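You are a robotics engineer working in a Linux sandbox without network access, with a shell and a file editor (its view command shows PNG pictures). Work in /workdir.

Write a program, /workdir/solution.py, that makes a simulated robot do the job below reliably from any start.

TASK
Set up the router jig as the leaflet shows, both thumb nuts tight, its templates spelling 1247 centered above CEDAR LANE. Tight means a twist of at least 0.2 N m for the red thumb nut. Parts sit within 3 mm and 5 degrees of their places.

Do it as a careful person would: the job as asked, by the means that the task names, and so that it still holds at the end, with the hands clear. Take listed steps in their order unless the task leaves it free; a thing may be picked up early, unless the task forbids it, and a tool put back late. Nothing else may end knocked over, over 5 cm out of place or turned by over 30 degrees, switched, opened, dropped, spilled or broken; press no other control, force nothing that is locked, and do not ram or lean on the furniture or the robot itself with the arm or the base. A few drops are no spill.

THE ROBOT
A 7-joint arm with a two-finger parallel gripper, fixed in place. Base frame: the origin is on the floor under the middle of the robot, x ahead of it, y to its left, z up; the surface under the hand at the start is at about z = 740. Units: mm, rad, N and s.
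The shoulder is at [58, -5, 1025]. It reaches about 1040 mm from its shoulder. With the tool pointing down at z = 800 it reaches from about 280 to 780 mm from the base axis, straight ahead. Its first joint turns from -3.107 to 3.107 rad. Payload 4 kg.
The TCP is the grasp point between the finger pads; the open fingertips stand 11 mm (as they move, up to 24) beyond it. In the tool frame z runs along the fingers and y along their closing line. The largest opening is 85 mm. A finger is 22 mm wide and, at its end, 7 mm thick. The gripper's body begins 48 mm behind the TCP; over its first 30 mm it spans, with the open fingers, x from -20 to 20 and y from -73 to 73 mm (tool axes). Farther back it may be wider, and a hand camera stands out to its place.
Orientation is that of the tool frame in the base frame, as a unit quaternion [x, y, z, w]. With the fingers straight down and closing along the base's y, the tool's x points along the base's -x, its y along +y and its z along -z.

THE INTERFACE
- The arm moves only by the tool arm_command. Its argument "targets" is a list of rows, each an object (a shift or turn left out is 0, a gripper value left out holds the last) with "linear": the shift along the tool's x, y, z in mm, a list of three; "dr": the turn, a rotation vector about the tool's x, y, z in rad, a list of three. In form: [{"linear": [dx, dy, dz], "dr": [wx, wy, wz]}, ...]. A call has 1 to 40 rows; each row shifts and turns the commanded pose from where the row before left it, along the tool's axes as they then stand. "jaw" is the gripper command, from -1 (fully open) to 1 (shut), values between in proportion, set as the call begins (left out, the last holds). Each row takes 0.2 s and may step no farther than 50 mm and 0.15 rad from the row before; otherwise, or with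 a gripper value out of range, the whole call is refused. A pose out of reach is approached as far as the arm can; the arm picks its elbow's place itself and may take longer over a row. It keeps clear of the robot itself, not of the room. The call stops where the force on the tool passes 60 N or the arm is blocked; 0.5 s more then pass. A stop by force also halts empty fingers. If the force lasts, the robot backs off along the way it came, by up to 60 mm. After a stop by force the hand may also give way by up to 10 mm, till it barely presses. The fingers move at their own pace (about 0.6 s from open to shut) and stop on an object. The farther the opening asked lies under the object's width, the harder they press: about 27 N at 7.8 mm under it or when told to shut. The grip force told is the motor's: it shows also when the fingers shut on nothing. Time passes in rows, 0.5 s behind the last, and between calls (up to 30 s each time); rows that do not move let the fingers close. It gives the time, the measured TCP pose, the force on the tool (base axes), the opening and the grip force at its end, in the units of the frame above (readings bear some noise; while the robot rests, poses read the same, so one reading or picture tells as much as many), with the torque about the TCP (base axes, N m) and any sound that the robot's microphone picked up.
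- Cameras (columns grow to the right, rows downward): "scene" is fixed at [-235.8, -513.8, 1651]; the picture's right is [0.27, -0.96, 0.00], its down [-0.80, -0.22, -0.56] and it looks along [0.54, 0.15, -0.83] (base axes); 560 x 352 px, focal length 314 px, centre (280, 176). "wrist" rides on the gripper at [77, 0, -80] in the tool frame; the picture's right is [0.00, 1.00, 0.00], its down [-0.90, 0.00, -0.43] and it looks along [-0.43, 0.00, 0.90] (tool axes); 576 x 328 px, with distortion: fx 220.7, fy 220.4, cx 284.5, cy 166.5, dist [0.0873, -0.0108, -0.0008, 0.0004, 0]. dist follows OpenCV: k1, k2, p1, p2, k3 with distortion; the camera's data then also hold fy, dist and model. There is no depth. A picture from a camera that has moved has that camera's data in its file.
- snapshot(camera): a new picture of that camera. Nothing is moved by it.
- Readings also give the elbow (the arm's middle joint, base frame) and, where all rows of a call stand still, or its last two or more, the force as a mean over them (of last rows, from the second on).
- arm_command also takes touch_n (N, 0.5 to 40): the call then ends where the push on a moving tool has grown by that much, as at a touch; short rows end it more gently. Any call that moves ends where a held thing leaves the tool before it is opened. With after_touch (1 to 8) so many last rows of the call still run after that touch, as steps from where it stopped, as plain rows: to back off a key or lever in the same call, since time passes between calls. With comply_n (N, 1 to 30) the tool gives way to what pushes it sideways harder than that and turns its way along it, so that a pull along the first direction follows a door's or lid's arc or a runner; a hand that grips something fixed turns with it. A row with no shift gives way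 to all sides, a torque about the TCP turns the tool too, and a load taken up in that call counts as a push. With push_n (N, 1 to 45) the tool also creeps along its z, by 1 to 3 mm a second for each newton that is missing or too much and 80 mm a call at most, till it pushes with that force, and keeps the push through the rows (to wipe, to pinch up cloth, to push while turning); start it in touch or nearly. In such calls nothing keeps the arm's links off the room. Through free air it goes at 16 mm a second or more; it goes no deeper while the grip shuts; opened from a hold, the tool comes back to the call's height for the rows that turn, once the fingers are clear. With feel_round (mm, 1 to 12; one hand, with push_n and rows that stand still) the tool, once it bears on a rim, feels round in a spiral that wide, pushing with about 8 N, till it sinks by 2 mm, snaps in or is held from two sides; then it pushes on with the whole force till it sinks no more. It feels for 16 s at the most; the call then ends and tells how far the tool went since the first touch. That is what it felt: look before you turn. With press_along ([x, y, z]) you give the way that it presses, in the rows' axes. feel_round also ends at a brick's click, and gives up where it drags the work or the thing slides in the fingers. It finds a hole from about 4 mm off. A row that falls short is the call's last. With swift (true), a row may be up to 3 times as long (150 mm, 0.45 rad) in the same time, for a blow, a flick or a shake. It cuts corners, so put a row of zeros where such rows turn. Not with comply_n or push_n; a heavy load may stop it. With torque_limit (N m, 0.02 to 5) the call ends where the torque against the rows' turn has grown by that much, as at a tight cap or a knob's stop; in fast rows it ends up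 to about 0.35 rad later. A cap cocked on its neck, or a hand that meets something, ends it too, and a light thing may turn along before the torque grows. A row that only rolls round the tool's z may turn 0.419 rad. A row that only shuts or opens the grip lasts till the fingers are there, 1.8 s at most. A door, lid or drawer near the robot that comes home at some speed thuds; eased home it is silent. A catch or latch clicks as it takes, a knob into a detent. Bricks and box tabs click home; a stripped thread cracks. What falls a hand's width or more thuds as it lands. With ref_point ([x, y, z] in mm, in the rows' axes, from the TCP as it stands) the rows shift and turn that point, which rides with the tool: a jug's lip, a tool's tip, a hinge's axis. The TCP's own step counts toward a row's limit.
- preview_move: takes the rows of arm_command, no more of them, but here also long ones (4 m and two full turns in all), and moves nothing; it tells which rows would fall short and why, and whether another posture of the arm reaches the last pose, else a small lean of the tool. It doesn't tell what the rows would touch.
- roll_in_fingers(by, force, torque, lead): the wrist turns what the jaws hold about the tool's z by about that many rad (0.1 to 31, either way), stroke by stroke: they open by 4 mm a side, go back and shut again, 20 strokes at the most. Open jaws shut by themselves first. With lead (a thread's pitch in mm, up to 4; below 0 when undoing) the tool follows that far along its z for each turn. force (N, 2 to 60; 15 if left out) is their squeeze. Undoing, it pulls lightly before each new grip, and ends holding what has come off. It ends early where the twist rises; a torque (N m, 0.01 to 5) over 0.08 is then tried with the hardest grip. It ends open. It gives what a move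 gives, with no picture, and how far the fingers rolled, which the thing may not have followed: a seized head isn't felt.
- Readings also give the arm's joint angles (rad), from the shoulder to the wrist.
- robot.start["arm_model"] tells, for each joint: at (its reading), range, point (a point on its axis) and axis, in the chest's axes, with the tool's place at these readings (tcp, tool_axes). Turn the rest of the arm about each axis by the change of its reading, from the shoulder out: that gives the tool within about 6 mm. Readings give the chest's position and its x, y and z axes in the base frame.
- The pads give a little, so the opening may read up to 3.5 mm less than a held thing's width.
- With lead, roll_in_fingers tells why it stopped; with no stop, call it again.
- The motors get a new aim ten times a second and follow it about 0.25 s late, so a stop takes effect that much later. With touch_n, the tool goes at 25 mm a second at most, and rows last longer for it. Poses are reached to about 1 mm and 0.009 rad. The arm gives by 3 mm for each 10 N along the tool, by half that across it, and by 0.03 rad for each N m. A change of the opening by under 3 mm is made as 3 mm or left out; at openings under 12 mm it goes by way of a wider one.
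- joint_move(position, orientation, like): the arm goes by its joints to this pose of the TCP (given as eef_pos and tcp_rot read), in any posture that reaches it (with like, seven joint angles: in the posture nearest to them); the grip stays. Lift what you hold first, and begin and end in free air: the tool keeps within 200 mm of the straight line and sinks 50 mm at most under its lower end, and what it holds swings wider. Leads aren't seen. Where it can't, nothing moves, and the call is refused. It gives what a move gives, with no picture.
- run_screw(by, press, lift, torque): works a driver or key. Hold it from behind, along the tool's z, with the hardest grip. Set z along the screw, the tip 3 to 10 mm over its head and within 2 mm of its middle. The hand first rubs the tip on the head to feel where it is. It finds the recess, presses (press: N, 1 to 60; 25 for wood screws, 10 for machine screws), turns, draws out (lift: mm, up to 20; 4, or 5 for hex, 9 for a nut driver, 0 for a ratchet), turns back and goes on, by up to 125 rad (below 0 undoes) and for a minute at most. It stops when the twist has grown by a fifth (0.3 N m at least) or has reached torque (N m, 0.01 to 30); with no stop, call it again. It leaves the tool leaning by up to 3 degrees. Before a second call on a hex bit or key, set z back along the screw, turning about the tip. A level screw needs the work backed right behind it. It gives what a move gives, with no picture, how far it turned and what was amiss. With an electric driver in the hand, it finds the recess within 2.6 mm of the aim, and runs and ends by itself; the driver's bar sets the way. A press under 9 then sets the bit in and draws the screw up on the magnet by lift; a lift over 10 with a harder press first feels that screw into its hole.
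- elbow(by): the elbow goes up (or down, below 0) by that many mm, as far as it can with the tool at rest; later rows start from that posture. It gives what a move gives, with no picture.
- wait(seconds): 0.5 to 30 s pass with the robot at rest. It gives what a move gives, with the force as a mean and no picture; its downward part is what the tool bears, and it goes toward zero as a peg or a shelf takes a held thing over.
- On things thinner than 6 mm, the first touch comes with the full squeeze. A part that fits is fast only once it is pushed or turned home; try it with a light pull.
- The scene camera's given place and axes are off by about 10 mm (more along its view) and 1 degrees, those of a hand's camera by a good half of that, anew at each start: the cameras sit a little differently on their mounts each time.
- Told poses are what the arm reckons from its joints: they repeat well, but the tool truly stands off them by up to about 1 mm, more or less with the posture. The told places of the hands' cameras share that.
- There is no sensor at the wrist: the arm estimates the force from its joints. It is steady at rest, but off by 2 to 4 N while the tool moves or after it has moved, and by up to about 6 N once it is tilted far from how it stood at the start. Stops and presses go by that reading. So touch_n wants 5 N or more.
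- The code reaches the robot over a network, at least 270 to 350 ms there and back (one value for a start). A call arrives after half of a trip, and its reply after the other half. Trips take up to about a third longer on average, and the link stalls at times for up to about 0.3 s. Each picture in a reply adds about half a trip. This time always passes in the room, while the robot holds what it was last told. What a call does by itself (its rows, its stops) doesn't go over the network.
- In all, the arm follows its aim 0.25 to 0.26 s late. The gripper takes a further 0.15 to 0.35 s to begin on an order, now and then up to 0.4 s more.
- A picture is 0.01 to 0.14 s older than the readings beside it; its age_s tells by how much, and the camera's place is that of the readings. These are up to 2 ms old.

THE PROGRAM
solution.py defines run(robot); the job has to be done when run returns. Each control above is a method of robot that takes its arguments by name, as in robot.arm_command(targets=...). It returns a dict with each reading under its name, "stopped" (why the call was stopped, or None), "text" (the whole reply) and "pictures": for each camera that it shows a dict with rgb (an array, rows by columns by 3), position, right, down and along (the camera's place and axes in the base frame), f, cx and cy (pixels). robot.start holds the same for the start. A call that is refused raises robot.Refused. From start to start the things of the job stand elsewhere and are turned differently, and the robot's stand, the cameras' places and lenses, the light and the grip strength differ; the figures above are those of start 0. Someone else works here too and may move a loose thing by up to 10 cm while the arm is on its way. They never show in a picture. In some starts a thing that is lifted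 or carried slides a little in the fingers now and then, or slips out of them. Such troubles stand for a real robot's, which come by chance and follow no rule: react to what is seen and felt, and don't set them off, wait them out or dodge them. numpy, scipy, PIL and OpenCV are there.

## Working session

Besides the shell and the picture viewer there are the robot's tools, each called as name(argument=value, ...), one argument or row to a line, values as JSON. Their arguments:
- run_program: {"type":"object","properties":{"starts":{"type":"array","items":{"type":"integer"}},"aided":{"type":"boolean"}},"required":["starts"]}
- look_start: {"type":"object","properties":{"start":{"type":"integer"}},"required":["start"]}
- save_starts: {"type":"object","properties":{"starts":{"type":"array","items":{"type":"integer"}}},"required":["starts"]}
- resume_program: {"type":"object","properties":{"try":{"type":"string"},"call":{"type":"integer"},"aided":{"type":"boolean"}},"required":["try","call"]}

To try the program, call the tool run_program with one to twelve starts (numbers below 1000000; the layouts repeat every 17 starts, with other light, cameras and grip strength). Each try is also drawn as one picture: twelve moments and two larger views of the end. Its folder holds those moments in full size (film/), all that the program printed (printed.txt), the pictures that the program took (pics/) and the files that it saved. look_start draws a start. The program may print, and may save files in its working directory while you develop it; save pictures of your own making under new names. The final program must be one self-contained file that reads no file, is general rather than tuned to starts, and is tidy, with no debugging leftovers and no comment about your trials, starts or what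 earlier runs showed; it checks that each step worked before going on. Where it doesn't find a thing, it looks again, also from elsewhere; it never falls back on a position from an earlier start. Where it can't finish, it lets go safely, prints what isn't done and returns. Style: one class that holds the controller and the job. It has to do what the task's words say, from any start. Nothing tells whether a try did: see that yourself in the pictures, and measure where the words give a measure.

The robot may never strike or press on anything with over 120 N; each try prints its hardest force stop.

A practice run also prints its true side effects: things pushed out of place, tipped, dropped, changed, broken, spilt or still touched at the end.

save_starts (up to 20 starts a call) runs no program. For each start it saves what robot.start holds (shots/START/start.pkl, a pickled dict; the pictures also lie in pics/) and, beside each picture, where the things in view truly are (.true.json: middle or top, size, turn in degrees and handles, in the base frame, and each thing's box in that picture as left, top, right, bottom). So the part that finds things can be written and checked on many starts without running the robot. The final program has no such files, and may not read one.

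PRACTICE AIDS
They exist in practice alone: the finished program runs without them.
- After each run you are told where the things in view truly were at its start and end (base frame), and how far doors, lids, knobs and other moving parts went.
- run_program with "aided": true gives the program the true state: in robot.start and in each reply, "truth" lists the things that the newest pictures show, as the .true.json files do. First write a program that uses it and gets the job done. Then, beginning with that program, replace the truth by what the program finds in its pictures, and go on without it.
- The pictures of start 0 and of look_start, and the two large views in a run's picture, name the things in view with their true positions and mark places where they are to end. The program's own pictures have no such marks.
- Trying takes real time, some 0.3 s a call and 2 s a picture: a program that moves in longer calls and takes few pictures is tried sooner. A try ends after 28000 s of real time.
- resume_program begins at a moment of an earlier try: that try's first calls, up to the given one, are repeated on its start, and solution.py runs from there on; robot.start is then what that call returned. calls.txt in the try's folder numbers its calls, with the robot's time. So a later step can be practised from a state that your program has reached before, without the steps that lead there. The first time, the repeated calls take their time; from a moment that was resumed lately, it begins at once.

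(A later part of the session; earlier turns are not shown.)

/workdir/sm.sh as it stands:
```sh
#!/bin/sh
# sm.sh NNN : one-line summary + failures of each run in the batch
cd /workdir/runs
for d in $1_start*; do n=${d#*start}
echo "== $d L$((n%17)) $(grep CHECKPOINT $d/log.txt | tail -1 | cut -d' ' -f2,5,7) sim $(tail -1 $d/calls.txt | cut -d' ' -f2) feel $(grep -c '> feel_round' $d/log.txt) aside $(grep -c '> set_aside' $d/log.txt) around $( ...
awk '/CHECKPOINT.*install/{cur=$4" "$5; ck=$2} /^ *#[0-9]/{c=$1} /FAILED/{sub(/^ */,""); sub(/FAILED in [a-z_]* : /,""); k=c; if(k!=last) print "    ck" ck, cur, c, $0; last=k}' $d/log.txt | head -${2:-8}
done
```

```bash
cd /workdir; cat src/d_move.py
```

```text
    # -------------------------------------------------------------------------------------- moving

    def call(self, control, **arguments):
        """Use one of the robot's controls; gives why it stopped, if it did."""
        self.state = getattr(self.robot, control)(**arguments)
        return self.state["stopped"]

    def tool(self):
        return frame(self.state["eef_pos"], Rotation.from_quat(self.state["tcp_rot"]).as_matrix())

    def bearing(self, pose):
        """The direction in which a pose lies from the arm's first joint, and its distance."""
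        offset = (pose[:3, 3] - self.chest - self.arm["point"][0])[:2]
        return np.arctan2(offset[1], offset[0]), norm(offset)

    def chain(self, angles):
        """The tool's pose at these joint angles, and how each joint moves it."""
        moved, axes, points = frame(self.chest), [], []
        for axis, point, angle in zip(np.array(self.arm["axis"]), self.arm["point"], angles - self.arm["at"]):
            axes.append(moved[:3, :3] @ axis)
            points.append(carry(moved, point))
            moved = moved @ frame(point, axis * angle) @ frame(np.negative(point))
        tool = moved @ frame(self.arm["tcp"], squared_up(self.arm["tool_axes"]))
        return tool, np.c_[np.cross(axes, tool[:3, 3] - points), axes]

    def posture(self, pose):
        """The joint angles that reach a pose with the elbow up, and how far they stay from their limits."""
        bearing = self.bearing(pose)[0]
        angles = np.array([bearing, 0.6, 0, 1.5, 0, 1.0, wrap(yaw_of(pose) - bearing)])
        free, scale = [0, 1, 3, 4, 5, 6], np.array([1, 1, 1, 300, 300, 300.0])
        for _ in range(30):
            tool, slopes = self.chain(angles)
            miss, slopes = np.r_[pose[:3, 3] - tool[:3, 3], turn_of(pose @ inverse(tool))] * scale, slopes[free] * scale
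            if norm(miss) < 0.5:
                angles[6] = wrap(angles[6])
                low, high = np.transpose(self.arm["range"])
                return angles, min(*(angles - low), *(high - angles), angles[3] - 0.16)
            step = np.linalg.solve(slopes @ slopes.T + 25 * np.eye(6), slopes @ miss)
            angles[free] += step * min(1, 0.5 / np.abs(step).max())
        return angles, -1.0

    def near_leaflet(self, pose):
        x, y, z = carry(inverse(self.jig) @ pose, hand_points(WIDE_OPEN)).T
        return np.any((np.abs(x) < 260) & (y > 120 + 0.65 * (z + JIG_HEIGHT)))

    def overhang(self, pose, opening=WIDE_OPEN):
        """How far the hand reaches out past the ends of the bench."""
        return max(0.0, np.abs(carry(inverse(self.jig) @ pose, hand_points(opening))[:, 0]).max() - SPAN)

    def within_reach(self, pose):
        return not self.near_leaflet(pose) and self.posture(pose)[1] > 0.06

    def follow(self, poses, **options):
        """Move the tool through the poses, a row each; gives why it stopped, if it did."""
        for first in range(0, len(poses), 40):
            rows = []
            for pose in poses[first:first + 40]:
                step = inverse(self.aim) @ pose
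                rows.append({"linear": step[:3, 3].tolist(), "dr": turn_of(step).tolist()})
                self.aim = frame(pose[:3, 3], squared_up(pose[:3, :3].T))
            stopped = self.call("arm_command", targets=rows, **options)
            if stopped or gap(self.aim, self.tool()) > 8:
                self.aim = self.tool()
                return stopped or "the arm fell short"
        return None

    def move(self, poses, **options):
        """Follow poses through free air."""
        stopped = self.follow(poses, **options)
        if stopped:
            raise Failed(f"a move was stopped: {stopped}")

    def set_opening(self, opening):
        self.follow([self.aim], jaw=1 - 2 * opening / WIDE_OPEN)

    def clearance(self, pose, opening):
        """How far the hand and what it holds are above the height at which they pass over everything."""
        points = hand_points(round(opening))
        if self.held:
            points = np.vstack([points, corners_of(Record(kind=self.held.kind, pose=self.held.grip))])
        return carry(pose, points)[:, 2].min() - self.jig[2, 3] - CRUISE

    def inward(self, pose):
        """The way from a pose to the near edge of the bed, where the arm reaches well and nothing stands."""
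        way = (carry(self.jig, (0, -100, 0)) - pose[:3, 3]) * (1, 1, 0)
        return way / max(norm(way), 100)

    def raised(self, pose, opening, clearance=0.0):
        """The pose lifted to that clearance, and drawn in as far as the arm needs to reach it."""
        lifted = nudged(pose, (0, 0, max(0.0, clearance - self.clearance(pose, opening))))
        drawn = (nudged(lifted, shift * self.inward(pose)) for shift in range(0, 150, 6))
        return next((pose for pose in drawn if self.posture(pose)[1] > 0.03), lifted)

    def travel(self, goal, opening=None):
        """Go up, across and down to the goal; empty fingers take the given opening once they are up."""
        jaw = {"jaw": 1 - 2 * opening / WIDE_OPEN} if opening and abs(opening - self.state["width"]) > 2 else {}
        narrowest = min(self.state["width"], opening or WIDE_OPEN)
        start, end = self.raised(self.aim, narrowest), self.raised(goal, narrowest)
        turns = self.posture(end)[0] - self.state["joint angles"]
        across = between(start, end, 35)
        straight = (gap(start, end) < 300 and np.abs(turns[[0, 2, 4, 6]]).max() < 0.45
                    and not any(self.near_leaflet(pose) for pose in across[:-1]))
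        first, last = (start, end) if straight else self.swing_ends(start, end, narrowest)
        up, down = route(self.aim, start, first), route(last, end, goal)
        if up and (jaw or not straight):
            self.move(up[:-1])
            up = []
        if straight:
            self.move(up + across + [end] * bool(down) + down[:-1], **jaw)
        else:
            self.go_by_joints(last)
            if down or jaw:
                self.move(down[:-1] or [goal], **jaw)

    def swing_ends(self, start, end, opening):
        """Where a move by joints has to begin and end to pass leaflet and furniture and not to sag onto anything."""
        for back in (0, 40, 80, 130, 200):
            ends = [self.raised(nudged(pose, back * self.inward(pose)), opening) for pose in (start, end)]
            first = self.posture(ends[0])[0] if back else self.state["joint angles"]
            way = [self.chain(angles)[0] for angles in np.linspace(first, self.posture(ends[1])[0], 12)]
            if not any(self.near_leaflet(pose) or self.overhang(pose) for pose in way[1:-1]):
                break
        heights = [self.clearance(pose, opening) for pose in way]
        sag = (np.linspace(heights[0], heights[-1], 12) - heights).max()
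        return [self.raised(pose, opening, sag) for pose in ends]

    def go_by_joints(self, goal):
        first, last = self.state["joint angles"], self.posture(goal)[0]
        try:
            stopped = self.call("joint_move", position=goal[:3, 3].tolist(), like=last.tolist(),
                                orientation=Rotation.from_matrix(goal[:3, :3]).as_quat().tolist())
        except self.robot.Refused:
            way = np.linspace(first, last, int(np.abs(last - first).sum() / 0.05) + 3)[1:-1]
            stopped = self.follow([self.chain(angles)[0] for angles in way] + [goal])
        self.aim = self.tool() if stopped else goal
        if stopped:
            raise Failed(f"a move was stopped: {stopped}")

    def settle(self, goal, arm, tolerance):
        """Bring the tool to the goal so that points at that arm from it are within tolerance, as seen from above.

        The robot ends each move a little off and ignores very short ones, so it goes aside and comes anew.
        """
        turn_errors, shift_errors = [], []
        for _ in range(20):
            turn, shift = turn_of(self.tool() @ inverse(goal)), self.tool()[:3, 3] - goal[:3, 3]
            if abs(turn[2]) * arm > tolerance or norm(turn) > 0.012:
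                turn_errors.append(turn_of(self.tool() @ inverse(self.aim)))
                turned = nudged(goal, turn=-np.sum(turn_errors, 0) / (len(turn_errors) + 2))
                aside = nudged(turned, turn=(0, 0, 0.025))
                self.move(between(self.aim, aside, 10) + [aside, turned])
            elif norm(shift[:2]) > tolerance or abs(shift[2]) > 1.5:
                shift_errors.append(self.tool()[:3, 3] - self.aim[:3, 3])
                shifted = frame(goal[:3, 3] - np.sum(shift_errors, 0) / (len(shift_errors) + 2), self.aim[:3, :3])
                self.move([nudged(shifted, aside) for aside in ((4, 0, 2), (4, 0, 2), (0, 4, 2), (0, 4, 2), (0, 0, 0))])
            else:
                return

    # ------------------------------------------------------------------------------------- looking

    def snapshot(self):
        reply = self.robot.snapshot(camera="wrist")
        return self.view_of(reply["pictures"]["wrist"], self.state["width"])

    def look(self, point, height, heading, lean=0.2, back=0.0):
        """A view from that height over a point, or from as near as the arm gets.

        The camera is on the hand's side toward heading and stands back along that line; lean lifts it.
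        """
        for shift, turn in product((0, 40, 80, 130, 200), (0, np.pi, np.pi / 2, -np.pi / 2)):
            turned = flat(yaw=heading + turn) @ FINGERS_DOWN @ frame(turn=(0, lean, 0))
            place = carry(flat(*point, heading + turn), (back, 0, height)) + shift * self.inward(frame(point))
            goal = frame(place - carry(turned, (self.mount @ self.mount_error)[:3, 3]), turned[:3, :3])
            goal = nudged(goal, (0, 0, max(0.0, -self.clearance(goal, WIDE_OPEN))))
            if self.within_reach(goal) and not self.overhang(goal):
                self.travel(goal, WIDE_OPEN)
                return self.snapshot()
        raise Failed("a place to look from is out of reach")

    def look_over(self, x, y, z, height, heading, **options):
        """The same, for a point and heading in the jig's frame."""
        return self.look(carry(self.jig, (x, y, z)), height, yaw_of(self.jig) + heading, **options)

    def note(self, views, *levels):
        """Bring the list of loose parts up to date with the views."""
        def plain(point):
            return any(self.in_sight(view, point + [(8, 8, 0), (8, -8, 0), (-8, 8, 0), (-8, -8, 0)]).all()
                       and norm((point - self.eye(view)[:3, 3])[:2]) < 0.8 * (self.eye(view)[2, 3] - point[2])
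                       for view in views)

        found = [part for part in self.find_parts(views, levels or (self.table + 20, self.table + 55))
                 if not any(self.alike(part, other) and part.sign == other.sign for other in self.placed)]
        parts = found + [old for old in self.loose if not any(self.alike(old, part) for part in found)
                         and not all(plain(hole) for hole in holes_of(old))]
        self.loose = [part for k, part in enumerate(parts)
                      if self.count(parts[:k] + self.placed, [part.kind]) < STOCK.get(part.kind, np.inf)]

    def look_twice(self, part, height, turn=0.0):
        """Views from over the two halves of a rail, or from over either side of a smaller part."""
        if part.kind in RAILS:
            points, turn = carry(part.pose, [(-110, 0, 0), (110, 0, 0)]), turn + np.pi / 2
        else:
            points = carry(flat(*part.pose[:3, 3], self.bearing(part.pose)[0]), [(0, -45, 0), (0, 45, 0)])
        heading = yaw_of(self.aim) + wrap(2 * (yaw_of(part.pose) + turn - yaw_of(self.aim))) / 2
        return [self.look(point, height, heading, back=15)
                for point in sorted(points, key=lambda point: norm(point - self.aim[:3, 3]))]

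    def look_around(self, part):
        """See where a part has got to."""
        self.lost.add(part.sign)
        self.note(self.look_twice(part, FAR))

    def find_jig(self):
        """Find the bed, first where the scene camera shows it and then all around."""
        scene = self.set_balance(self.view_of(self.robot.snapshot(camera="scene")["pictures"]["scene"]))
        around = [flat(yaw=turn) @ flat(450, 0, TABLE_Z + JIG_HEIGHT, -np.pi / 2) for turn in (0, -.8, -1.6, .8, 1.6)]
        for guess in [self.find_bed(scene)[1]] + around:
            for _ in range(2):
                self.jig = guess
                match, guess = self.find_bed(self.set_balance(self.look_over(0, 0, 0, FAR + 40, np.pi / 2)))
                if match < 0.5:
                    break
                if gap(guess, self.jig) < 100:
                    self.jig = guess
                    return
        raise Failed("the jig is nowhere to be seen")

    def sight_bed(self, rise=0):
        """The bed's rough pose, from above it, and close views of its two ends."""
        overview = self.look_over(0, 0, rise, FAR + 40, np.pi / 2)
        rough = max((self.fit("bed", guess, [overview], (12, 8, 5, 3, 2), LEVEL)
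                     for guess in (self.jig, self.find_bed(overview)[1])), key=lambda fitted: fitted.match).pose
        return rough, [self.look(carry(rough, (x, 0, rise)), NEAR, yaw_of(rough) + heading)
                       for x, heading in ((POST_X, np.pi), (-POST_X, np.pi), (-POST_X, 0), (POST_X, 0))]

    def check_jig(self):
        """See whether the bed has slid; if so, the parts on it have gone along."""
        fitted = self.fit("bed", *self.sight_bed(), spread=LEVEL)
        slide, ends = fitted.pose @ inverse(self.jig), carry(self.jig, [(-POST_X, 0, 0), (POST_X, 0, 0)])
        if fitted.sure and norm((carry(slide, ends) - ends)[:, :2]).max() > 0.7:
            self.jig = fitted.pose
            for part in self.placed:
                part.pose = slide @ part.pose
        self.jig_in_doubt = False

    def survey(self, rise):
        """Find the jig, calibrate the hand camera over the templates, and list the loose parts.

        All views are taken rise higher than usual.
        """
        self.mount_error, self.calibrated, self.table = np.eye(4), False, TABLE_Z
        self.find_jig()
        views, wide = [], []
        for side in (-1, 1):
            out, x, z = np.pi * (side < 0), side * 365, rise - 20
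            wide += [self.look_over(side * far, y, z, FAR, out) for far, y in ((190, -150), (340, -80), (470, -20))]
            views += [wide[-2], self.look_over(x, -65, z, 230, np.pi / 2 - side * 0.6, lean=0.6, back=-40),
                      self.look_over(x, -65, z, NEAR, np.pi / 2, lean=-0.1, back=50),
                      self.look_over(side * 335, -65, z, 190, out + np.pi)]
        marks = self.calibrate(views)
        self.jig, ends = self.sight_bed(rise)
        self.refine_mount(marks + [Record(kind="bed", pose=self.jig, views=ends)], (5, 3, 2), (2, 1.5), (1.5,))
        fitted = self.fit("bed", self.jig, ends, spread=LEVEL)
        if fitted.score < 0.6:
            raise Failed("the bed is not where it seemed to be")
        self.jig = fitted.pose
        self.note(wide + views[1:4] + views[5:], self.table + 21)
```

```bash
cd /workdir; cat src/e_job.py
```

```text
    # --------------------------------------------------------------------------- choosing a grip

    def room(self, points, others):
        """The least distance from the points to the table, the bed and the other parts."""
        least = points[:, 2].min() - self.table + 3
        for other in others + [Record(kind="bed", pose=self.jig)]:
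            local, boxes = carry(inverse(other.pose), points), BOXES[other.kind]
            local = local[np.all((local > boxes[:, 0].min(0) - 6) & (local < boxes[:, 1].max(0) + 6), 1), None]
            if len(local):
                least = min(least, np.maximum(boxes[:, 0] - local, local - boxes[:, 1]).max(-1).min())
        return least

    def wrist_turn(self, tool, other):
        """How far the wrist turns between two poses of the tool."""
        return abs(wrap(yaw_of(tool) - self.bearing(tool)[0]) - wrap(yaw_of(other) - self.bearing(other)[0]))

    def best_end(self, part, way, places, others):
        """Of the places, the handiest to which a grip can bring a part among the others, and its cost."""
        hold, options = inverse(uprighted(between_pads(inverse(way.hold), part.kind))), []
        for place in places:
            tool = place @ hold
            swing = norm(turn_of(place @ inverse(part.pose))) if part.kind in RAILS else 0.0
            cost = 0.25 * self.wrist_turn(part.pose @ way.hold, tool) + 3 * swing
            options.append((cost + 0.2 * abs(wrap(yaw_of(tool) - self.bearing(tool)[0])), place, tool))
        for cost, place, tool in sorted(options, key=lambda option: option[0]):
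            if self.within_reach(tool) and self.within_reach(nudged(tool, (0, 0, 40))):
                if self.room(carry(tool, hand_points(way.width + 7)), others) > 0.5:
                    return cost, place
        return DETOUR, None

    def plan(self, part, target):
        """Choose a grip, and the pose to bring the part to; none if it has to be set aside and taken anew."""
        places = [target @ flat(yaw=turn) for turn in like_turns(part.kind)]
        others = [other for other in self.loose + self.placed if other is not part and gap(other.pose, part.pose) < 350]
        tipped = part.kind == "thumb nut" and part.pose[2, 2] < 0.85
        ways = tipped_grips(part) if tipped else [grip_on(part, choice) for choice in GRIPS[part.kind]]
        best = Record(cost=np.inf)
        for way in sorted(ways + pin_grips() * (part.kind == "narrow rail"), key=lambda way: way.cost):
            if way.cost > best.cost:
                break
            tool = part.pose @ way.hold
            failures = sum(gap(tool, tried) < 30 and abs(tool[:3, 1] @ tried[:3, 1]) > 0.9 for tried in self.blocked)
            way.cost += (0.8 * (GRIP_DEPTH - way.depth) + 0.25 * self.wrist_turn(self.aim, tool)
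                         + 0.2 * self.overhang(tool @ frame((0, 0, -HOVER)), way.opening) + 5 * failures)
            if way.cost > best.cost or way.depth < 3:
                continue
            way.cost += 3 * max(0.0, 2 - self.room(carry(tool, hand_points(way.opening)), others))
            if way.cost < best.cost and self.within_reach(tool) and self.within_reach(tool @ frame((0, 0, -HOVER))):
                extra, way.target = (0.0, None) if way.aside else self.best_end(part, way, places, self.placed)
                way.cost += extra + 4 * max(0.0, 0.25 - self.posture(tool)[1])
                best = min(best, way, key=lambda option: option.cost)
        if best.cost == np.inf:
            raise Failed("the arm does not reach it")
        return best

    # ---------------------------------------------------------------------------- handling a part

    def find(self, step):
        """The nearest loose part for a step; if none is known the bench is searched, and again from elsewhere."""
        def known():
            return [part for part in self.loose if (part.sign or part.kind) == (step.sign or step.kind)]

        views, stops = [], [(x, y + shift, -20, height, heading)
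                            for shift, height, heading in ((0, FAR, np.pi / 2), (-40, 200, 0))
                            for y, way in ((-150, 1), (30, -1), (-280, 1)) for x in way * np.linspace(-480, 480, 9)]
        while stops and not known():
            with suppress(*self.troubles):
                views = views[-4 * (step.kind in RAILS) or len(views):] + [self.look_over(*stops.pop(0))]
                self.note(views)
        return min(known(), key=lambda part: gap(part.pose, self.jig @ step.place), default=None)

    def shows(self, part, fitted, view):
        """Whether it is the part that has been fitted."""
        if part.kind == "clamp bar":  # any long edge may pass for one of its own
            return fitted.sure and fitted.shares[HOLE] > 0.3
        return fitted.sure and (not part.sign or self.read_glyph(part.kind, fitted.pose, view)[1] == part.sign)

    def locate(self, part):
        """Measure a loose part from two sides, and its neighbours with it; if it is gone, see where it has got to."""
        for height, turn in ((NEAR, 0), (NEAR + 30, np.pi / 2)):
            views = self.look_twice(part, height, turn)
            fitted = self.measure(part.kind, part.pose, views)
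            if self.shows(part, fitted, views[-1]):
                part.pose = fitted.pose
                self.note(views, part.pose[2, 3])
                self.loose = [other for other in self.loose
                              if not (self.alike(other, part) and other.sign == part.sign)] + [part]
                return
        self.loose = [other for other in self.loose if other is not part]
        self.look_around(part)
        raise Failed("it is no longer where it was")

    def check_place(self, step):
        """See whether a part has fallen onto its pegs, which fill its holes and so hide it from a search."""
        part = Record(kind=step.kind, sign=step.sign, pose=self.jig @ step.place)
        if step.kind != "thumb nut" and not any(self.alike(other, part) for other in self.loose):
            views = self.look_twice(part, NEAR)
            fitted = self.measure(part.kind, part.pose, views)
            part.pose = fitted.pose
            if self.shows(part, fitted, views[-1]) and self.colour_share(part.kind, part.pose, views) > 0.8:
                self.loose.append(part)

    def approach(self, part, way):
        """Bring the open fingers round a part, after a last look at it."""
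        self.travel(part.pose @ way.hold @ frame((0, 0, -HOVER)), way.opening)
        view = self.snapshot()
        fitted = self.fit(part.kind, part.pose, [view], (6, 4, 3, 2, 1.5), (5, 5, .03, .0003, .0003, .1))
        if self.shows(part, fitted, view):
            part.pose = fitted.pose
        elif part is not self.doubted:
            self.doubted = part
            raise Failed("it is not seen under the hand")
        grasp = part.pose @ way.hold
        self.move(between(self.aim, grasp @ frame((0, 0, -THICK - PIN_HEIGHT)), 15))
        if self.follow(between(self.aim, nudged(self.aim, grasp[:3, 3] - self.tool()[:3, 3]), 3), touch_n=TOUCH):
            short = gap(self.tool(), grasp)
            self.follow(between(self.aim, self.aim @ frame((0, 0, -2))))
            if short > min(3.0, way.depth - 2):
                self.blocked.append(grasp)
                raise Failed("the fingers met something")

    def pick(self, part, way):
        """Grip the part round which the fingers stand, and lift it a little."""
        self.set_opening(0)
        if not -4 < self.state["width"] - way.width < 2.5:
            self.set_opening(way.opening)
            self.blocked.append(self.aim)
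            raise Failed("the fingers did not close on it")
        grip = between_pads(inverse(self.tool()) @ part.pose, part.kind)
        self.held = Record(kind=part.kind, sign=part.sign, grip=grip, way=way)
        self.loose = [other for other in self.loose if other is not part]
        if way.depth >= FIRM_DEPTH:
            self.vacated.append(flat(*part.pose[:3, 3], yaw_of(part.pose)))
        self.move(between(self.aim, nudged(self.aim, (0, 0, 15)), 5))

    def in_hand(self):
        """The held part, where it is now."""
        return Record(kind=self.held.kind, sign=self.held.sign, pose=self.tool() @ self.held.grip)

    def holding(self):
        return self.state["width"] > self.held.way.width - 4

    def check_grip(self):
        """See how the held part lies in the fingers; it can pivot and slide in them, but not upward."""
        if not self.holding():
            raise Failed("it slipped out of the fingers")
        held, view = self.held, self.snapshot()
        for sag in (2, .01):
            spread = (1, .5, sag / 3, .0003, .05, .0003) if held.kind == "thumb nut" else (3, .5, sag, .0003, .05, .005)
            fitted = self.fit(held.kind, view.tool @ held.grip, [view], (8, 5, 3, 2, 1.5), spread)
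            if fitted.pose[2, 3] < (view.tool @ held.grip)[2, 3] + 0.3:
                break
        if not fitted.sure:
            raise Failed("it is not seen in the fingers")
        held.grip = between_pads(inverse(view.tool) @ fitted.pose, held.kind, 0.5)

    def release(self):
        """Open the fingers and lift them off the part; gives the part."""
        part, width, self.held = self.in_hand(), self.held.way.width, None
        self.loose.append(part)
        self.set_opening(width + 7)
        self.move(between(self.aim, nudged(self.aim, (0, 0, 40)), 10))
        return part

    def lower(self, depth):
        """Go down that far, or till something is touched."""
        self.follow(between(self.aim, nudged(self.aim, (0, 0, -depth)), 2.5), touch_n=TOUCH)

    def set_aside(self):
        """Lay the held part down where a part has lain before and there is room."""
        held = self.held
        margins = skin(BOXES[held.kind][0] + ((-12, -16, 5), (12, 16, 0)), 6)
        for spot in self.vacated:
            places = [spot @ flat(yaw=turn) for turn in (like_turns(held.kind) if held.kind in RAILS else ANY_TURN)]
            places = [place for place in places if self.room(carry(place, margins), self.loose + self.placed) > 0
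                      and (held.kind != "back" or self.can_turn_over(place, self.loose))]
            way = Record(hold=inverse(held.grip), width=held.way.width)
            place = self.best_end(self.in_hand(), way, places, self.loose + self.placed)[1]
            if place is not None:
                self.travel(place @ flat(z=20) @ inverse(uprighted(held.grip)))
                self.lower(place[2, 3] + 20 - THICK - self.table)
                return self.release()
        raise Failed("there is no room to put it down")

    def can_turn_over(self, pose, others):
        tools = [pose @ leaning(height, lean) for height, lean in product((10, 45), STROKE)]
        return all(self.within_reach(tool) and self.room(carry(tool, hand_points(64)), others + self.placed) > 2
                   for tool in tools)

    def turn_over(self, part):
        """Turn a template face up where it lies, in two strokes by way of its long edge."""
        self.locate(part)
        others = [other for other in self.loose if other is not part]
        spot = max((part.pose, part.pose @ HALF_TURN), key=lambda pose: self.can_turn_over(pose, others))
        breadth, length = SHAPES[part.kind].size
        way = Record(width=length, opening=length + 8, depth=GRIP_DEPTH)
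        for height in (THICK / 2, breadth / 2):
            self.travel(spot @ leaning(height + 30, STROKE[0]), way.opening)
            self.lower(30)
            self.pick(part, way)
            self.move(between(self.aim, spot @ leaning(40, STROKE[1])))
            self.lower(31)
            part = self.release()
        self.look_around(part)

    def draw_in(self):
        """Shift a part on which the fingers have little hold to a freer place close by, nearer the robot."""
        part, others = self.in_hand(), self.loose + self.placed
        top = carry(part.pose, skin(BOXES[part.kind][0] * (1, 1, 0), 6)) - (0, 0, 15)

        def merit(shift):
            room = min(self.room(top + share * shift, others) for share in (0.5, 1))
            reached = self.within_reach(nudged(self.aim, shift))
            return min(room, 6) + 0.1 * shift @ self.inward(part.pose) + 50 * reached

        self.move(between(self.aim, nudged(self.aim, max(ring((0, 0), 40, 12)[0], key=merit)), 5))
        self.lower(self.in_hand().pose[2, 3] - THICK - self.table)
        self.release()

    def recover(self):
        """Put down what is still in the fingers, or see where it fell."""
        if not self.holding():
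            part, self.held = self.in_hand(), None
            self.look_around(part)
        elif self.held.way.depth < FIRM_DEPTH:
            self.draw_in()
        elif self.held.kind == "back":
            self.turn_over(self.set_aside())
        else:
            self.set_aside()

    # ---------------------------------------------------------------------------- fitting the parts

    def line_up(self, target, entry):
        """Hold the part just over the pegs that it is to go on, whose tops are entry above its underside."""
        over = target @ flat(z=entry + 5)
        self.travel(over @ inverse(self.held.grip))
        self.check_grip()
        self.settle(over @ inverse(self.held.grip), np.abs(SHAPES[self.held.kind].holes).max(), 0.35)

    def feel_round(self, width):
        """Press down lightly and feel about for a way in."""
        self.call("arm_command", targets=[{}] * 10, push_n=10, feel_round=width,
                  press_along=(-self.tool()[2, :3]).tolist())
        self.aim, self.jig_in_doubt = self.tool(), True

    def insert(self, target, entry, slack):
        """Lower the held part onto its pegs, feeling for them where it catches."""
        def left():
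            return self.in_hand().pose[2, 3] - target[2, 3]

        self.line_up(target, entry)
        sunk, widths = np.inf, [2, 2, 3, 4]
        while widths:
            before = left()
            self.lower(before + 0.5) if sunk > 2 else self.feel_round(widths.pop(0))
            if left() > slack or not self.holding():
                self.check_grip()
            if left() < slack:
                return self.release()
            sunk = before - left()
        raise Failed("it does not go onto its pegs")

    def sits(self, part, step, slack):
        """Whether a part is seen to lie the right way round with its holes on their pegs, and not too high."""
        holes = np.array([(*hole, 0) for hole in SHAPES[part.kind].holes])
        on_seat = inverse(self.jig @ step.place) @ part.pose
        offsets = [carry(on_seat @ flat(yaw=turn), holes) - holes for turn in like_turns(part.kind)]
        return part.pose[2, 2] > 0.9 and any(norm(offset[:, :2]).max() < step.play and -5 < offset[:, 2].min()
                                             and offset[:, 2].max() < slack + 1 for offset in offsets)

    def bring(self, step, slack):
        """Get a part onto its pegs, and look to see that it is; what goes wrong on the way is done over."""
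        trouble = None
        for _ in range(20):
            try:
                if self.held:
                    self.recover()
                if self.jig_in_doubt:
                    self.check_jig()
                if trouble:
                    self.check_place(step)
                part = self.find(step)
                if part is None:
                    trouble = "it is nowhere to be seen"
                    break
                self.locate(part)
                if part.kind == step.kind and self.sits(part, step, slack):
                    return part
                way = self.plan(part, self.jig @ step.place)
                self.approach(part, way)
                self.pick(part, way)
                if way.target is not None:
                    self.insert(way.target, step.entry, slack)
            except self.troubles as reason:
                trouble = reason
        raise Failed(trouble or "it does not sit on its pegs")

    def turn_nut(self, nut):
        """Run a nut down its stud and give it a last twist with the hardest grip; gives whether it resisted."""
        width = 2 * NUT_RADIUS
        height = self.jig[2, 3] + RAIL_TOP + THICK + 4 + fingertip(width)
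        grasp = flat(*nut.pose[:2, 3], height, self.bearing(nut.pose)[0]) @ FINGERS_DOWN
        self.travel(grasp, width + 12)
        self.jig_in_doubt = True
        for _ in range(4):
            self.settle(grasp, NUT_RADIUS, 0.5)
            stopped = self.call("roll_in_fingers", by=15, lead=THREAD_PITCH, torque=TIGHT)
            self.aim = self.tool()
            grasp = frame(grasp[:3, 3], self.aim[:3, :3])
            if stopped:
                break
        self.set_opening(0)
        resisted = self.follow([self.aim @ flat(yaw=turn) for turn in np.arange(1, 13) * 0.04], torque_limit=0.25)
        self.set_opening(width + 12)
        self.move(between(self.aim, nudged(self.aim, (0, 0, 40)), 10))
        return any("torque" in reason or "N m" in reason for reason in (stopped, resisted) if reason)

    def screw_on(self, step):
        """Set a nut on its stud and turn it till it is tight and seen to be down on its bar."""
        tight = False
        for _ in range(5):
            nut = self.bring(step, THREAD_LENGTH + SLACK)
            if tight and self.sits(nut, step, SLACK):
                return nut
            with suppress(*self.troubles):
                tight = self.turn_nut(nut)
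        raise Failed("it does not get tight")

    def install(self, step):
        step.part = self.screw_on(step) if step.kind == "thumb nut" else self.bring(step, SLACK)
        self.loose = [other for other in self.loose if other is not step.part]
        self.placed.append(step.part)
        self.blocked = []

    # -------------------------------------------------------------------------------------- the job

    @staticmethod
    def steps():
        """The parts in the leaflet's order: each one's place, and how far its pegs stand above its underside."""
        def step(kind, x, y, z, peg_top, yaw=0.0, sign=None):
            return Record(kind=kind, sign=sign, place=flat(x, y, z, yaw), part=None,
                          entry=peg_top - z + SHAPES[kind].thick, play=6 if kind == "thumb nut" else 2)

        return ([step("wide rail", 0, 0, RAIL_TOP, STUD_TOP)]
                + [step("narrow rail", 0, y, RAIL_TOP, DOWEL_TOP) for y in (POST_Y, -POST_Y)]
                + [step("clamp bar", x, 0, RAIL_TOP + THICK, STUD_TOP, np.pi / 2) for x in (-POST_X, POST_X)]
                + [step("thumb nut", x, 0, RAIL_TOP + THICK + NUT_HEIGHT, STUD_TOP) for x in (-POST_X, POST_X)]
                + [step("digit" if sign.isdigit() else "letter", x, row * (POST_Y + PIN_Y) / 2, RAIL_TOP + THICK,
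                        RAIL_TOP + THICK, sign=sign)
                   for word, row, first in WORDS for sign, x in zip(word, COLUMNS[first:])])

    def check_all(self, steps):
        """Look over the templates once more; one that does not sit is done again."""
        views = [self.look_over(x, 0, RAIL_TOP, NEAR + 30, np.pi / 2) for x in (-140, -50, 50, 140)]
        for step in steps:
            if step.sign:
                nearest = sorted(views, key=lambda view: gap(self.eye(view), step.part.pose))[:2]
                fitted = self.measure(step.kind, step.part.pose, nearest)
                if not (fitted.sure and self.sits(Record(kind=step.kind, pose=fitted.pose), step, SLACK)):
                    self.placed = [other for other in self.placed if other is not step.part]
                    self.loose.append(step.part)
                    step.part = None
                    self.install(step)

    def stand_clear(self):
        """Put down whatever is held, and lift the hand away."""
        if self.held and self.holding():
            with suppress(*self.troubles):
                self.set_aside()
        if self.held and self.holding():
            with suppress(*self.troubles):
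                self.lower(self.aim[2, 3] - self.table)
                self.release()
        self.follow(between(self.aim, nudged(self.aim, (0, 0, max(0.0, self.table + 220 - self.aim[2, 3])))))

    def get_bearings(self):
        """Survey the bench, if need be again from other heights."""
        for rise in (0, 30):
            with suppress(*self.troubles):
                return self.survey(rise)
        return self.survey(-15)

    def work(self):
        steps = []
        try:
            self.get_bearings()
            steps = self.steps()
            for step in steps:
                self.install(step)
            self.check_all(steps)
        except self.troubles as trouble:
            left = ", ".join(f"{step.kind} {step.sign or ''}".strip() for step in steps if step.part is None)
            print(f"Stopped, as {trouble}. Not done: {left or ('the last check' if steps else 'the whole job')}.")
        else:
            print("The jig is set up: 1247 above CEDAR LANE, both nuts tight.")
        self.stand_clear()
```

```bash
cd /workdir; cat harness.py stress3.py; cat cases.py; cat sv.py; ./sm.sh 030 6 | cut -c1-170
```

```text
"""dev only: logging / recording / checkpoints round the job"""
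import pickle,time,os,traceback,copy,gzip
import numpy as np
import job
from job import *
np.set_printoptions(precision=2,suppress=True,linewidth=200)
def tilt_of(pose): return np.arccos(np.clip(pose[2, 2], -1, 1))
def ps(p): return '(%.2f %.2f %.2f y%.2f t%.2f)'%(*p[:3,3],np.degrees(yaw_of(p)),np.degrees(tilt_of(p)))
class Rec:
    def __init__(s,robot,log,record=True):
        s.robot=robot; s.start=robot.start; s.Refused=robot.Refused; s.n=0; s.log=log; s.f=open('rec.pkl','wb') if record else None
        if s.f: pickle.dump(('start',{},robot.start),s.f)
    def __getattr__(s,name):
        def f(**k):
            r=getattr(s.robot,name)(**k); s.n+=1
            if s.f: pickle.dump((name,k,r),s.f); s.f.flush()
            o={a:b for a,b in k.items() if a not in('targets','like','orientation','position')}
            if name=='snapshot': s.log('  #%d snap'%s.n)
            else:
                s.log('  #%d %.0fs %s%s %s -> %s F%s T%s w%.1f q3 %.2f q7 %.2f %s'%(s.n,r['time_s'],name,'[%d]'%len(k['targets']) if 'targets' in k else '',{a:(round(b,2) if isinstance(b,float) else b) for a,b in o.items()} or '',r['eef_pos'],r['contact_force'],r['torque'],r['width'],r['joint angles'][2],r['joint angles'][6],
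                  ''))
                if name not in('arm_command','joint_move') or r['stopped'] or 'push_n' in k or 'sound' in r['text']: s.log('     TEXT',' | '.join(l for l in r['text'].split('\n') if l.split(':')[0] not in KNOWN).replace('; the commanded pose now lies on the row\'s line, as far along as the tool got','').replace('the force on the tool changed by as much as was asked','TOUCH'))
            return r
        return f
KNOWN={"joints allow a turn about the tool's z of",'text','time_s','eef_pos','tcp_rot','contact_force','torque','width','finger_force','joint angles','elbow','chest position','chest axes','pictures','truth'}
class Replay:
    class Refused(Exception): pass
    class End(BaseException): pass
    def __init__(s,run):
        s.f=open(run+'/rec.pkl','rb'); s.start=pickle.load(s.f)[2]
    def __getattr__(s,name):
        def f(**k):
            try: n,kk,r=pickle.load(s.f)
            except EOFError: raise Replay.End('eof')
            if n!=name: raise Replay.End('diverged %s %s'%(n,name))
            return r
        return f
def records(run):
    f=open(run+'/rec.pkl','rb'); out=[]
    while True:
        try: out.append(pickle.load(f))
        except EOFError: return out
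def short(x):
    if isinstance(x,np.ndarray) and x.shape==(4,4): return ps(x)
    if isinstance(x,Record):
        d=vars(x)
        if 'image' in d: return 'view'
        return '<'+' '.join('%s'%short(d[k]) if k in('kind','sign','pose') else '%s=%s'%(k,short(d[k])) for k in ('kind','sign','pose','score','shares','swell','hold','opening','depth','cost','target') if d.get(k) is not None)+'>'
    if isinstance(x,(list,tuple)): return '['+', '.join(short(y) for y in x)+']'
    if isinstance(x,(float,np.floating)): return '%.2f'%x
    return str(x)
class Dev(RouterJigJob):
    depth=0; quiet=0
    def __init__(s,robot,record=True,out='log.txt'):
        s.out=open(out,'w'); s.t0=time.time(); super().__init__(Rec(robot,s.log,record))
    def log(s,*a): print(' '*s.depth+' '.join(map(str,a)),file=s.out,flush=True)
    def checkpoint(s,tag):
        if getattr(s,'nock',0): return
        d={k:v for k,v in vars(s).items() if k not in('robot','out','t0','state','marks','depth','lastm','troubles')}
        pickle.dump(d,open('ck_%d.pkl'%s.robot.n,'wb')); s.log('CHECKPOINT',s.robot.n,tag,'real %.0fs'%(time.time()-s.t0),'cpu %.0fs'%time.process_time())
    @classmethod
    def resume(cls,robot,run,n):
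        s=cls.__new__(cls); s.lost=set(); s.out=open('log.txt','w'); s.t0=time.time(); vars(s).update(pickle.load(open('/workdir/runs/%s/ck_%d.pkl'%(run,n),'rb')))
        s.robot=Rec(robot,s.log); s.troubles=(Failed,robot.Refused); s.robot.n=n; s.state=robot.start; return s
def trace(name,args=True,quiet=False,ck=False,extra=None):
    if not hasattr(RouterJigJob,name): return
    def f(s,*a,**k):
        if ck: s.checkpoint(name+' '+short(a[:2]))
        show=not s.quiet
        if show and name!='fit': s.log('>',name,short(a) if args else '')
        s.depth+=1; s.quiet+=quiet
        try: r=getattr(RouterJigJob,name)(s,*a,**k)
        except Failed as e:
            s.log('FAILED in',name,':',e); raise
        finally: s.depth-=1; s.quiet-=quiet
        if name=='measure': s.lastm=r
        if show and (r is not None or extra): s.log('<',name,a[0] if name=='fit' else '',short(r) if r is not None else '',extra(s) if extra else '')
        return r
    setattr(Dev,name,f)
mnt=lambda s:'mount %s %s table %.2f'%(s.mount_error[:3,3],np.degrees(turn_of(s.mount_error)),s.table)
for n in ('survey','install','check_all','insert','turn_nut','recover'): trace(n,ck=True)
for n in ('find_jig','approach','find','look_around','plan','pick','release','lower','feel_round','fit','find_bed','set_aside','line_up','draw_in','stand_clear','turn_over'): trace(n)
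trace('check_grip',extra=lambda s:'grip '+rpy(FINGERS_DOWN@s.held.grip)+' in jig '+rpy(inverse(s.jig)@s.tool()@s.held.grip))
trace('measure',args=False,quiet=True)
trace('locate',extra=lambda s:' '.join(rpy(inverse(s.jig)@s.lastm.pose).split()))
trace('settle',extra=lambda s:ps(s.tool()))
trace('note',args=False,quiet=True,extra=lambda s:' '.join('%s(%.0f,%.0f,%.0f,t%.0f)'%(p.sign or p.kind[:2],*(inverse(s.jig)@p.pose)[:3,3],np.degrees(tilt_of(p.pose))) for p in s.loose)); trace('calibrate',args=False,quiet=True,extra=mnt); trace('refine_mount',args=False,quiet=True,extra=mnt)
def offline(run,n):
    """job object at checkpoint n with all views of the run (by call number)"""
    R=records('/workdir/runs/'+run); j=RouterJigJob.__new__(RouterJigJob); vars(j).update(pickle.load(open('/workdir/runs/%s/ck_%d.pkl'%(run,n),'rb')))
    j.__dict__.setdefault('balance',np.ones(3,np.float32))
    first=int(open('/workdir/runs/%s/log.txt'%run).read().split('#')[1].split()[0])-1
    V={}; st=R[0][2]
    for i,(name,k,r) in enumerate(R):
        if name=='snapshot':
            if 'wrist' in r['pictures']: V[i+first]=j.view_of(r['pictures']['wrist'],st['width'])
        else: st=r
    j.state=st
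    return j,V
def rpy(p):
    a=Rotation.from_matrix(p[:3,:3]).as_euler('ZYX',degrees=True); return '(%.2f %.2f %.2f yaw %.2f pitch %.2f roll %.2f)'%(*p[:3,3],*a)

def replay(run):
    """rerun the code on the recorded replies, writing checkpoints into the run's folder"""
    os.chdir('/workdir/runs/'+run); j=Dev(Replay('.'),record=False,out='/tmp/replay.txt')
    try: j.work()
    except (Replay.End,Exception) as e: print('ended',repr(e))
    os.chdir('/workdir')
trace('check_jig',extra=lambda s:'jig '+rpy(s.jig))
"""dev only: lets rails and bars fall on the way, several times each"""
from stress import *
class Strips(Stress):
    other=0; skip=(); times={'wide rail':1,'narrow rail':2,'clamp bar':2}; search=True
    def steps(s): return [x for x in RouterJigJob.steps() if not x.sign and x.kind!='thumb nut']
    def check_all(s,steps): pass
    def install(s,step):
        s.left=s.times[step.kind]; super().install(step)
    def line_up(s,target,entry):
        s.todrop=s.left>0; s.left-=1
        super().line_up(target,entry)
    def look_over(s,*a,**k):
        s.looks=getattr(s,'looks',0)+1
        if s.looks>60: raise Failed('enough')
        return super().look_over(*a,**k)
    def pick(s,*a):
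        s.looks=40; return super().pick(*a)
"""small files with the job's state and the pictures after a drop"""
import sys,glob,re
from harness import *
def stream(run):
    f=open('runs/'+run+'/rec.pkl','rb')
    while True:
        try: yield pickle.load(f)
        except EOFError: return
def make(run,n,upto=125):
    run=glob.glob('runs/%s_start%s'%tuple(run.split('_')))[0][5:]
    first=int(open('runs/%s/log.txt'%run).read().split('#')[1].split()[0])-1
    ck=max(k for k in (int(re.findall(r'ck_(\d+)',f)[0]) for f in glob.glob('runs/%s/ck_*'%run)) if k<=n)
    P={}
    for i,(name,k,r) in enumerate(stream(run)):
        if name=='snapshot':
            if n<=i+first<=n+upto and 'wrist' in r['pictures']:
                p=dict(r['pictures']['wrist']); p['rgb']=np.asarray(p['rgb'],np.uint8); P[i+first]=(p,st['width'])
        else:
            st=r
            if i+first<=n: st0={k:v for k,v in r.items() if k!='pictures'}
    pickle.dump((pickle.load(open('runs/%s/ck_%d.pkl'%(run,ck),'rb')),st0,P),open('cases/%s_%d.pkl'%(run[9:],n),'wb'))
def load(name,upto=1000):
    d,st,P=pickle.load(open('cases/%s.pkl'%name,'rb')); j=RouterJigJob.__new__(RouterJigJob); j.lost=set(); vars(j).update(d); j.state=st
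    return j,{k:j.view_of(*p) for k,p in list(P.items())[:upto]}
def crop(j,v,p,s=150,z=2,tag=''):
    px=j.project(v,carry(j.jig,p)); im=(255*(np.clip(v.image[:,:,::-1],0,255)/255)**0.75).astype(np.uint8)
    im=cv2.resize(cv2.getRectSubPix(im,(s,s),tuple(map(float,px))),None,fx=z,fy=z,interpolation=cv2.INTER_CUBIC)
    cv2.putText(im,tag,(5,22),0,0.7,(0,255,255),2); return im
if __name__=='__main__':
    for a in sys.argv[1:]: r,n=a.split(':'); make(r,int(n))
"""sv.py run:call ... : the first wrist pictures at or after these calls"""
import sys
from show import *
from harness import records
import glob
ims=[];C={}
for a in sys.argv[2:]:
    run,n=a.split(':'); run=glob.glob('runs/%s_start%s'%tuple(run.split('_')))[0]; n=int(n)
    if run not in C: C[run]=(records(run),int(open(run+'/log.txt').read().split('#')[1].split()[0])-1)
    R,first=C[run]
    while R[n-first][0]!='snapshot': n+=1
    im=np.ascontiguousarray(np.array(R[n-first][2]['pictures']['wrist']['rgb'])[:,:,::-1]); im=(255*(im/255)**0.75).astype(np.uint8)
    cv2.putText(im,'%s %d'%(run[14:],n),(5,22),0,0.7,(0,255,255),2); ims.append(im)
sheet(ims,int(sys.argv[1]),'v/a.png')
== 030_start300 L11 237 1265s 218s sim 775.0 feel 0 aside 1 around 3: Stopped, as it is nowhere to be seen. Not done: narrow rail, clamp bar, clamp bar.
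    ck42 [<wide rail>] #59 dropped on purpose
    ck93 [<narrow rail>] #110 dropped on purpose
    ck93 [<narrow rail>] #157 dropped on purpose
    ck194 [<narrow rail>] #236 it is nowhere to be seen
== 030_start301 L12 204 1346s 237s sim 783.1 feel 2 aside 0 around 3: Stopped, as it is nowhere to be seen. Not done: narrow rail, narrow rail, clamp bar, clamp bar.
    ck39 [<wide rail>] #57 dropped on purpose
    ck107 [<narrow rail>] #124 dropped on purpose
    ck107 [<narrow rail>] #151 dropped on purpose
    ck107 [<narrow rail>] #203 it is nowhere to be seen
== 030_start302 L13 112 961s 210s sim 480.5 feel 0 aside 0 around 1: Stopped, as it is nowhere to be seen. Not done: wide rail, narrow rail, narrow rail, clamp bar, clamp
    ck41 [<wide rail>] #60 dropped on purpose
    ck41 [<wide rail>] #111 it is nowhere to be seen
== 030_start303 L14 426 1164s 146s sim 869.1 feel 0 aside 0 around 7: Stopped, as a move was stopped: the arm fell short. Not done: clamp bar, clamp bar.
    ck41 [<wide rail>] #60 dropped on purpose
    ck74 [<narrow rail>] #89 dropped on purpose
    ck103 [<narrow rail>] #120 dropped on purpose
    ck103 [<narrow rail>] #146 dropped on purpose
    ck160 [<clamp bar>] #175 dropped on purpose
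    ck160 [<clamp bar>] #201 dropped on purpose
== 030_start304 L15 111 1336s 296s sim 573.3 feel 0 aside 0 around 1: Stopped, as it is nowhere to be seen. Not done: wide rail, narrow rail, narrow rail, clamp bar, clam
    ck40 [<wide rail>] #58 dropped on purpose
    ck40 [<wide rail>] #110 it is nowhere to be seen
== 030_start305 L16 314 1361s 221s sim 884.7 feel 1 aside 2 around 4: Stopped, as it is nowhere to be seen. Not done: narrow rail, clamp bar, clamp bar.
    ck41 [<wide rail>] #57 dropped on purpose
    ck110 [<narrow rail>] #125 dropped on purpose
    ck110 [<narrow rail>] #168 dropped on purpose
    ck215 [<narrow rail>] #264 dropped on purpose
    ck215 [<narrow rail>] #313 it is nowhere to be seen
== 030_start306 L0 309 1559s 351s sim 1045.0 feel 1 aside 1 around 4: Stopped, as it is nowhere to be seen. Not done: narrow rail, clamp bar, clamp bar.
    ck41 [<wide rail>] #60 dropped on purpose
    ck41 [<wide rail>] #81 the fingers did not close on it
    ck41 [<wide rail>] #98 the fingers did not close on it
    ck146 [<narrow rail>] #161 dropped on purpose
    ck146 [<narrow rail>] #188 dropped on purpose
    ck146 [<narrow rail>] #230 it is no longer where it was
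== 030_start307 L1 619 1807s 317s sim 1824.5 feel 3 aside 1 around 7: Stopped, as the arm does not reach it. Not done: clamp bar, clamp bar.
    ck41 [<wide rail>] #59 dropped on purpose
    ck41 [<wide rail>] #108 the fingers did not close on it
    ck177 [<narrow rail>] #193 dropped on purpose
    ck177 [<narrow rail>] #228 dropped on purpose
    ck289 [<narrow rail>] #342 dropped on purpose
    ck289 [<narrow rail>] #365 dropped on purpose
== 030_start308 L2 207 1711s 530s sim 995.1 feel 0 aside 0 around 2: Stopped, as it is nowhere to be seen. Not done: wide rail, narrow rail, narrow rail, clamp bar, clamp
    ck38 [<wide rail>] #54 dropped on purpose
    ck38 [<wide rail>] #103 the fingers met something
    ck38 [<wide rail>] #124 the fingers met something
    ck38 [<wide rail>] #143 the fingers did not close on it
    ck38 [<wide rail>] #162 it is no longer where it was
    ck38 [<wide rail>] #206 it is nowhere to be seen
== 030_start309 L3 404 1123s 113s sim 1274.7 feel 0 aside 0 around 1: Stopped, as the fingers met something. Not done: wide rail, narrow rail, narrow rail, clamp bar, cla
    ck41 [<wide rail>] #58 dropped on purpose
    ck41 [<wide rail>] #79 the fingers met something
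    ck41 [<wide rail>] #97 the fingers met something
    ck41 [<wide rail>] #115 the fingers met something
    ck41 [<wide rail>] #133 the fingers met something
    ck41 [<wide rail>] #151 the fingers met something
== 030_start310 L4 241 1379s 255s sim 817.8 feel 0 aside 1 around 3: Stopped, as it is nowhere to be seen. Not done: narrow rail, clamp bar, clamp bar.
    ck39 [<wide rail>] #57 dropped on purpose
    ck91 [<narrow rail>] #108 dropped on purpose
    ck91 [<narrow rail>] #133 dropped on purpose
    ck198 [<narrow rail>] #240 it is nowhere to be seen
== 030_start311 L5 512 1318s 116s sim 1448.2 feel 4 aside 4 around 6: Stopped, as it is not seen in the fingers. Not done: narrow rail, narrow rail, clamp bar, clamp bar.
    ck39 [<wide rail>] #55 dropped on purpose
    ck68 [<narrow rail>] #83 dropped on purpose
    ck68 [<narrow rail>] #106 dropped on purpose
    ck68 [<narrow rail>] #127 a move was stopped: stopped in row 3: the held thing left the tool; the commanded pose is now the measured one
    ck68 [<narrow rail>] #166 it does not go onto its pegs
    ck68 [<narrow rail>] #198 it is no longer where it was
```

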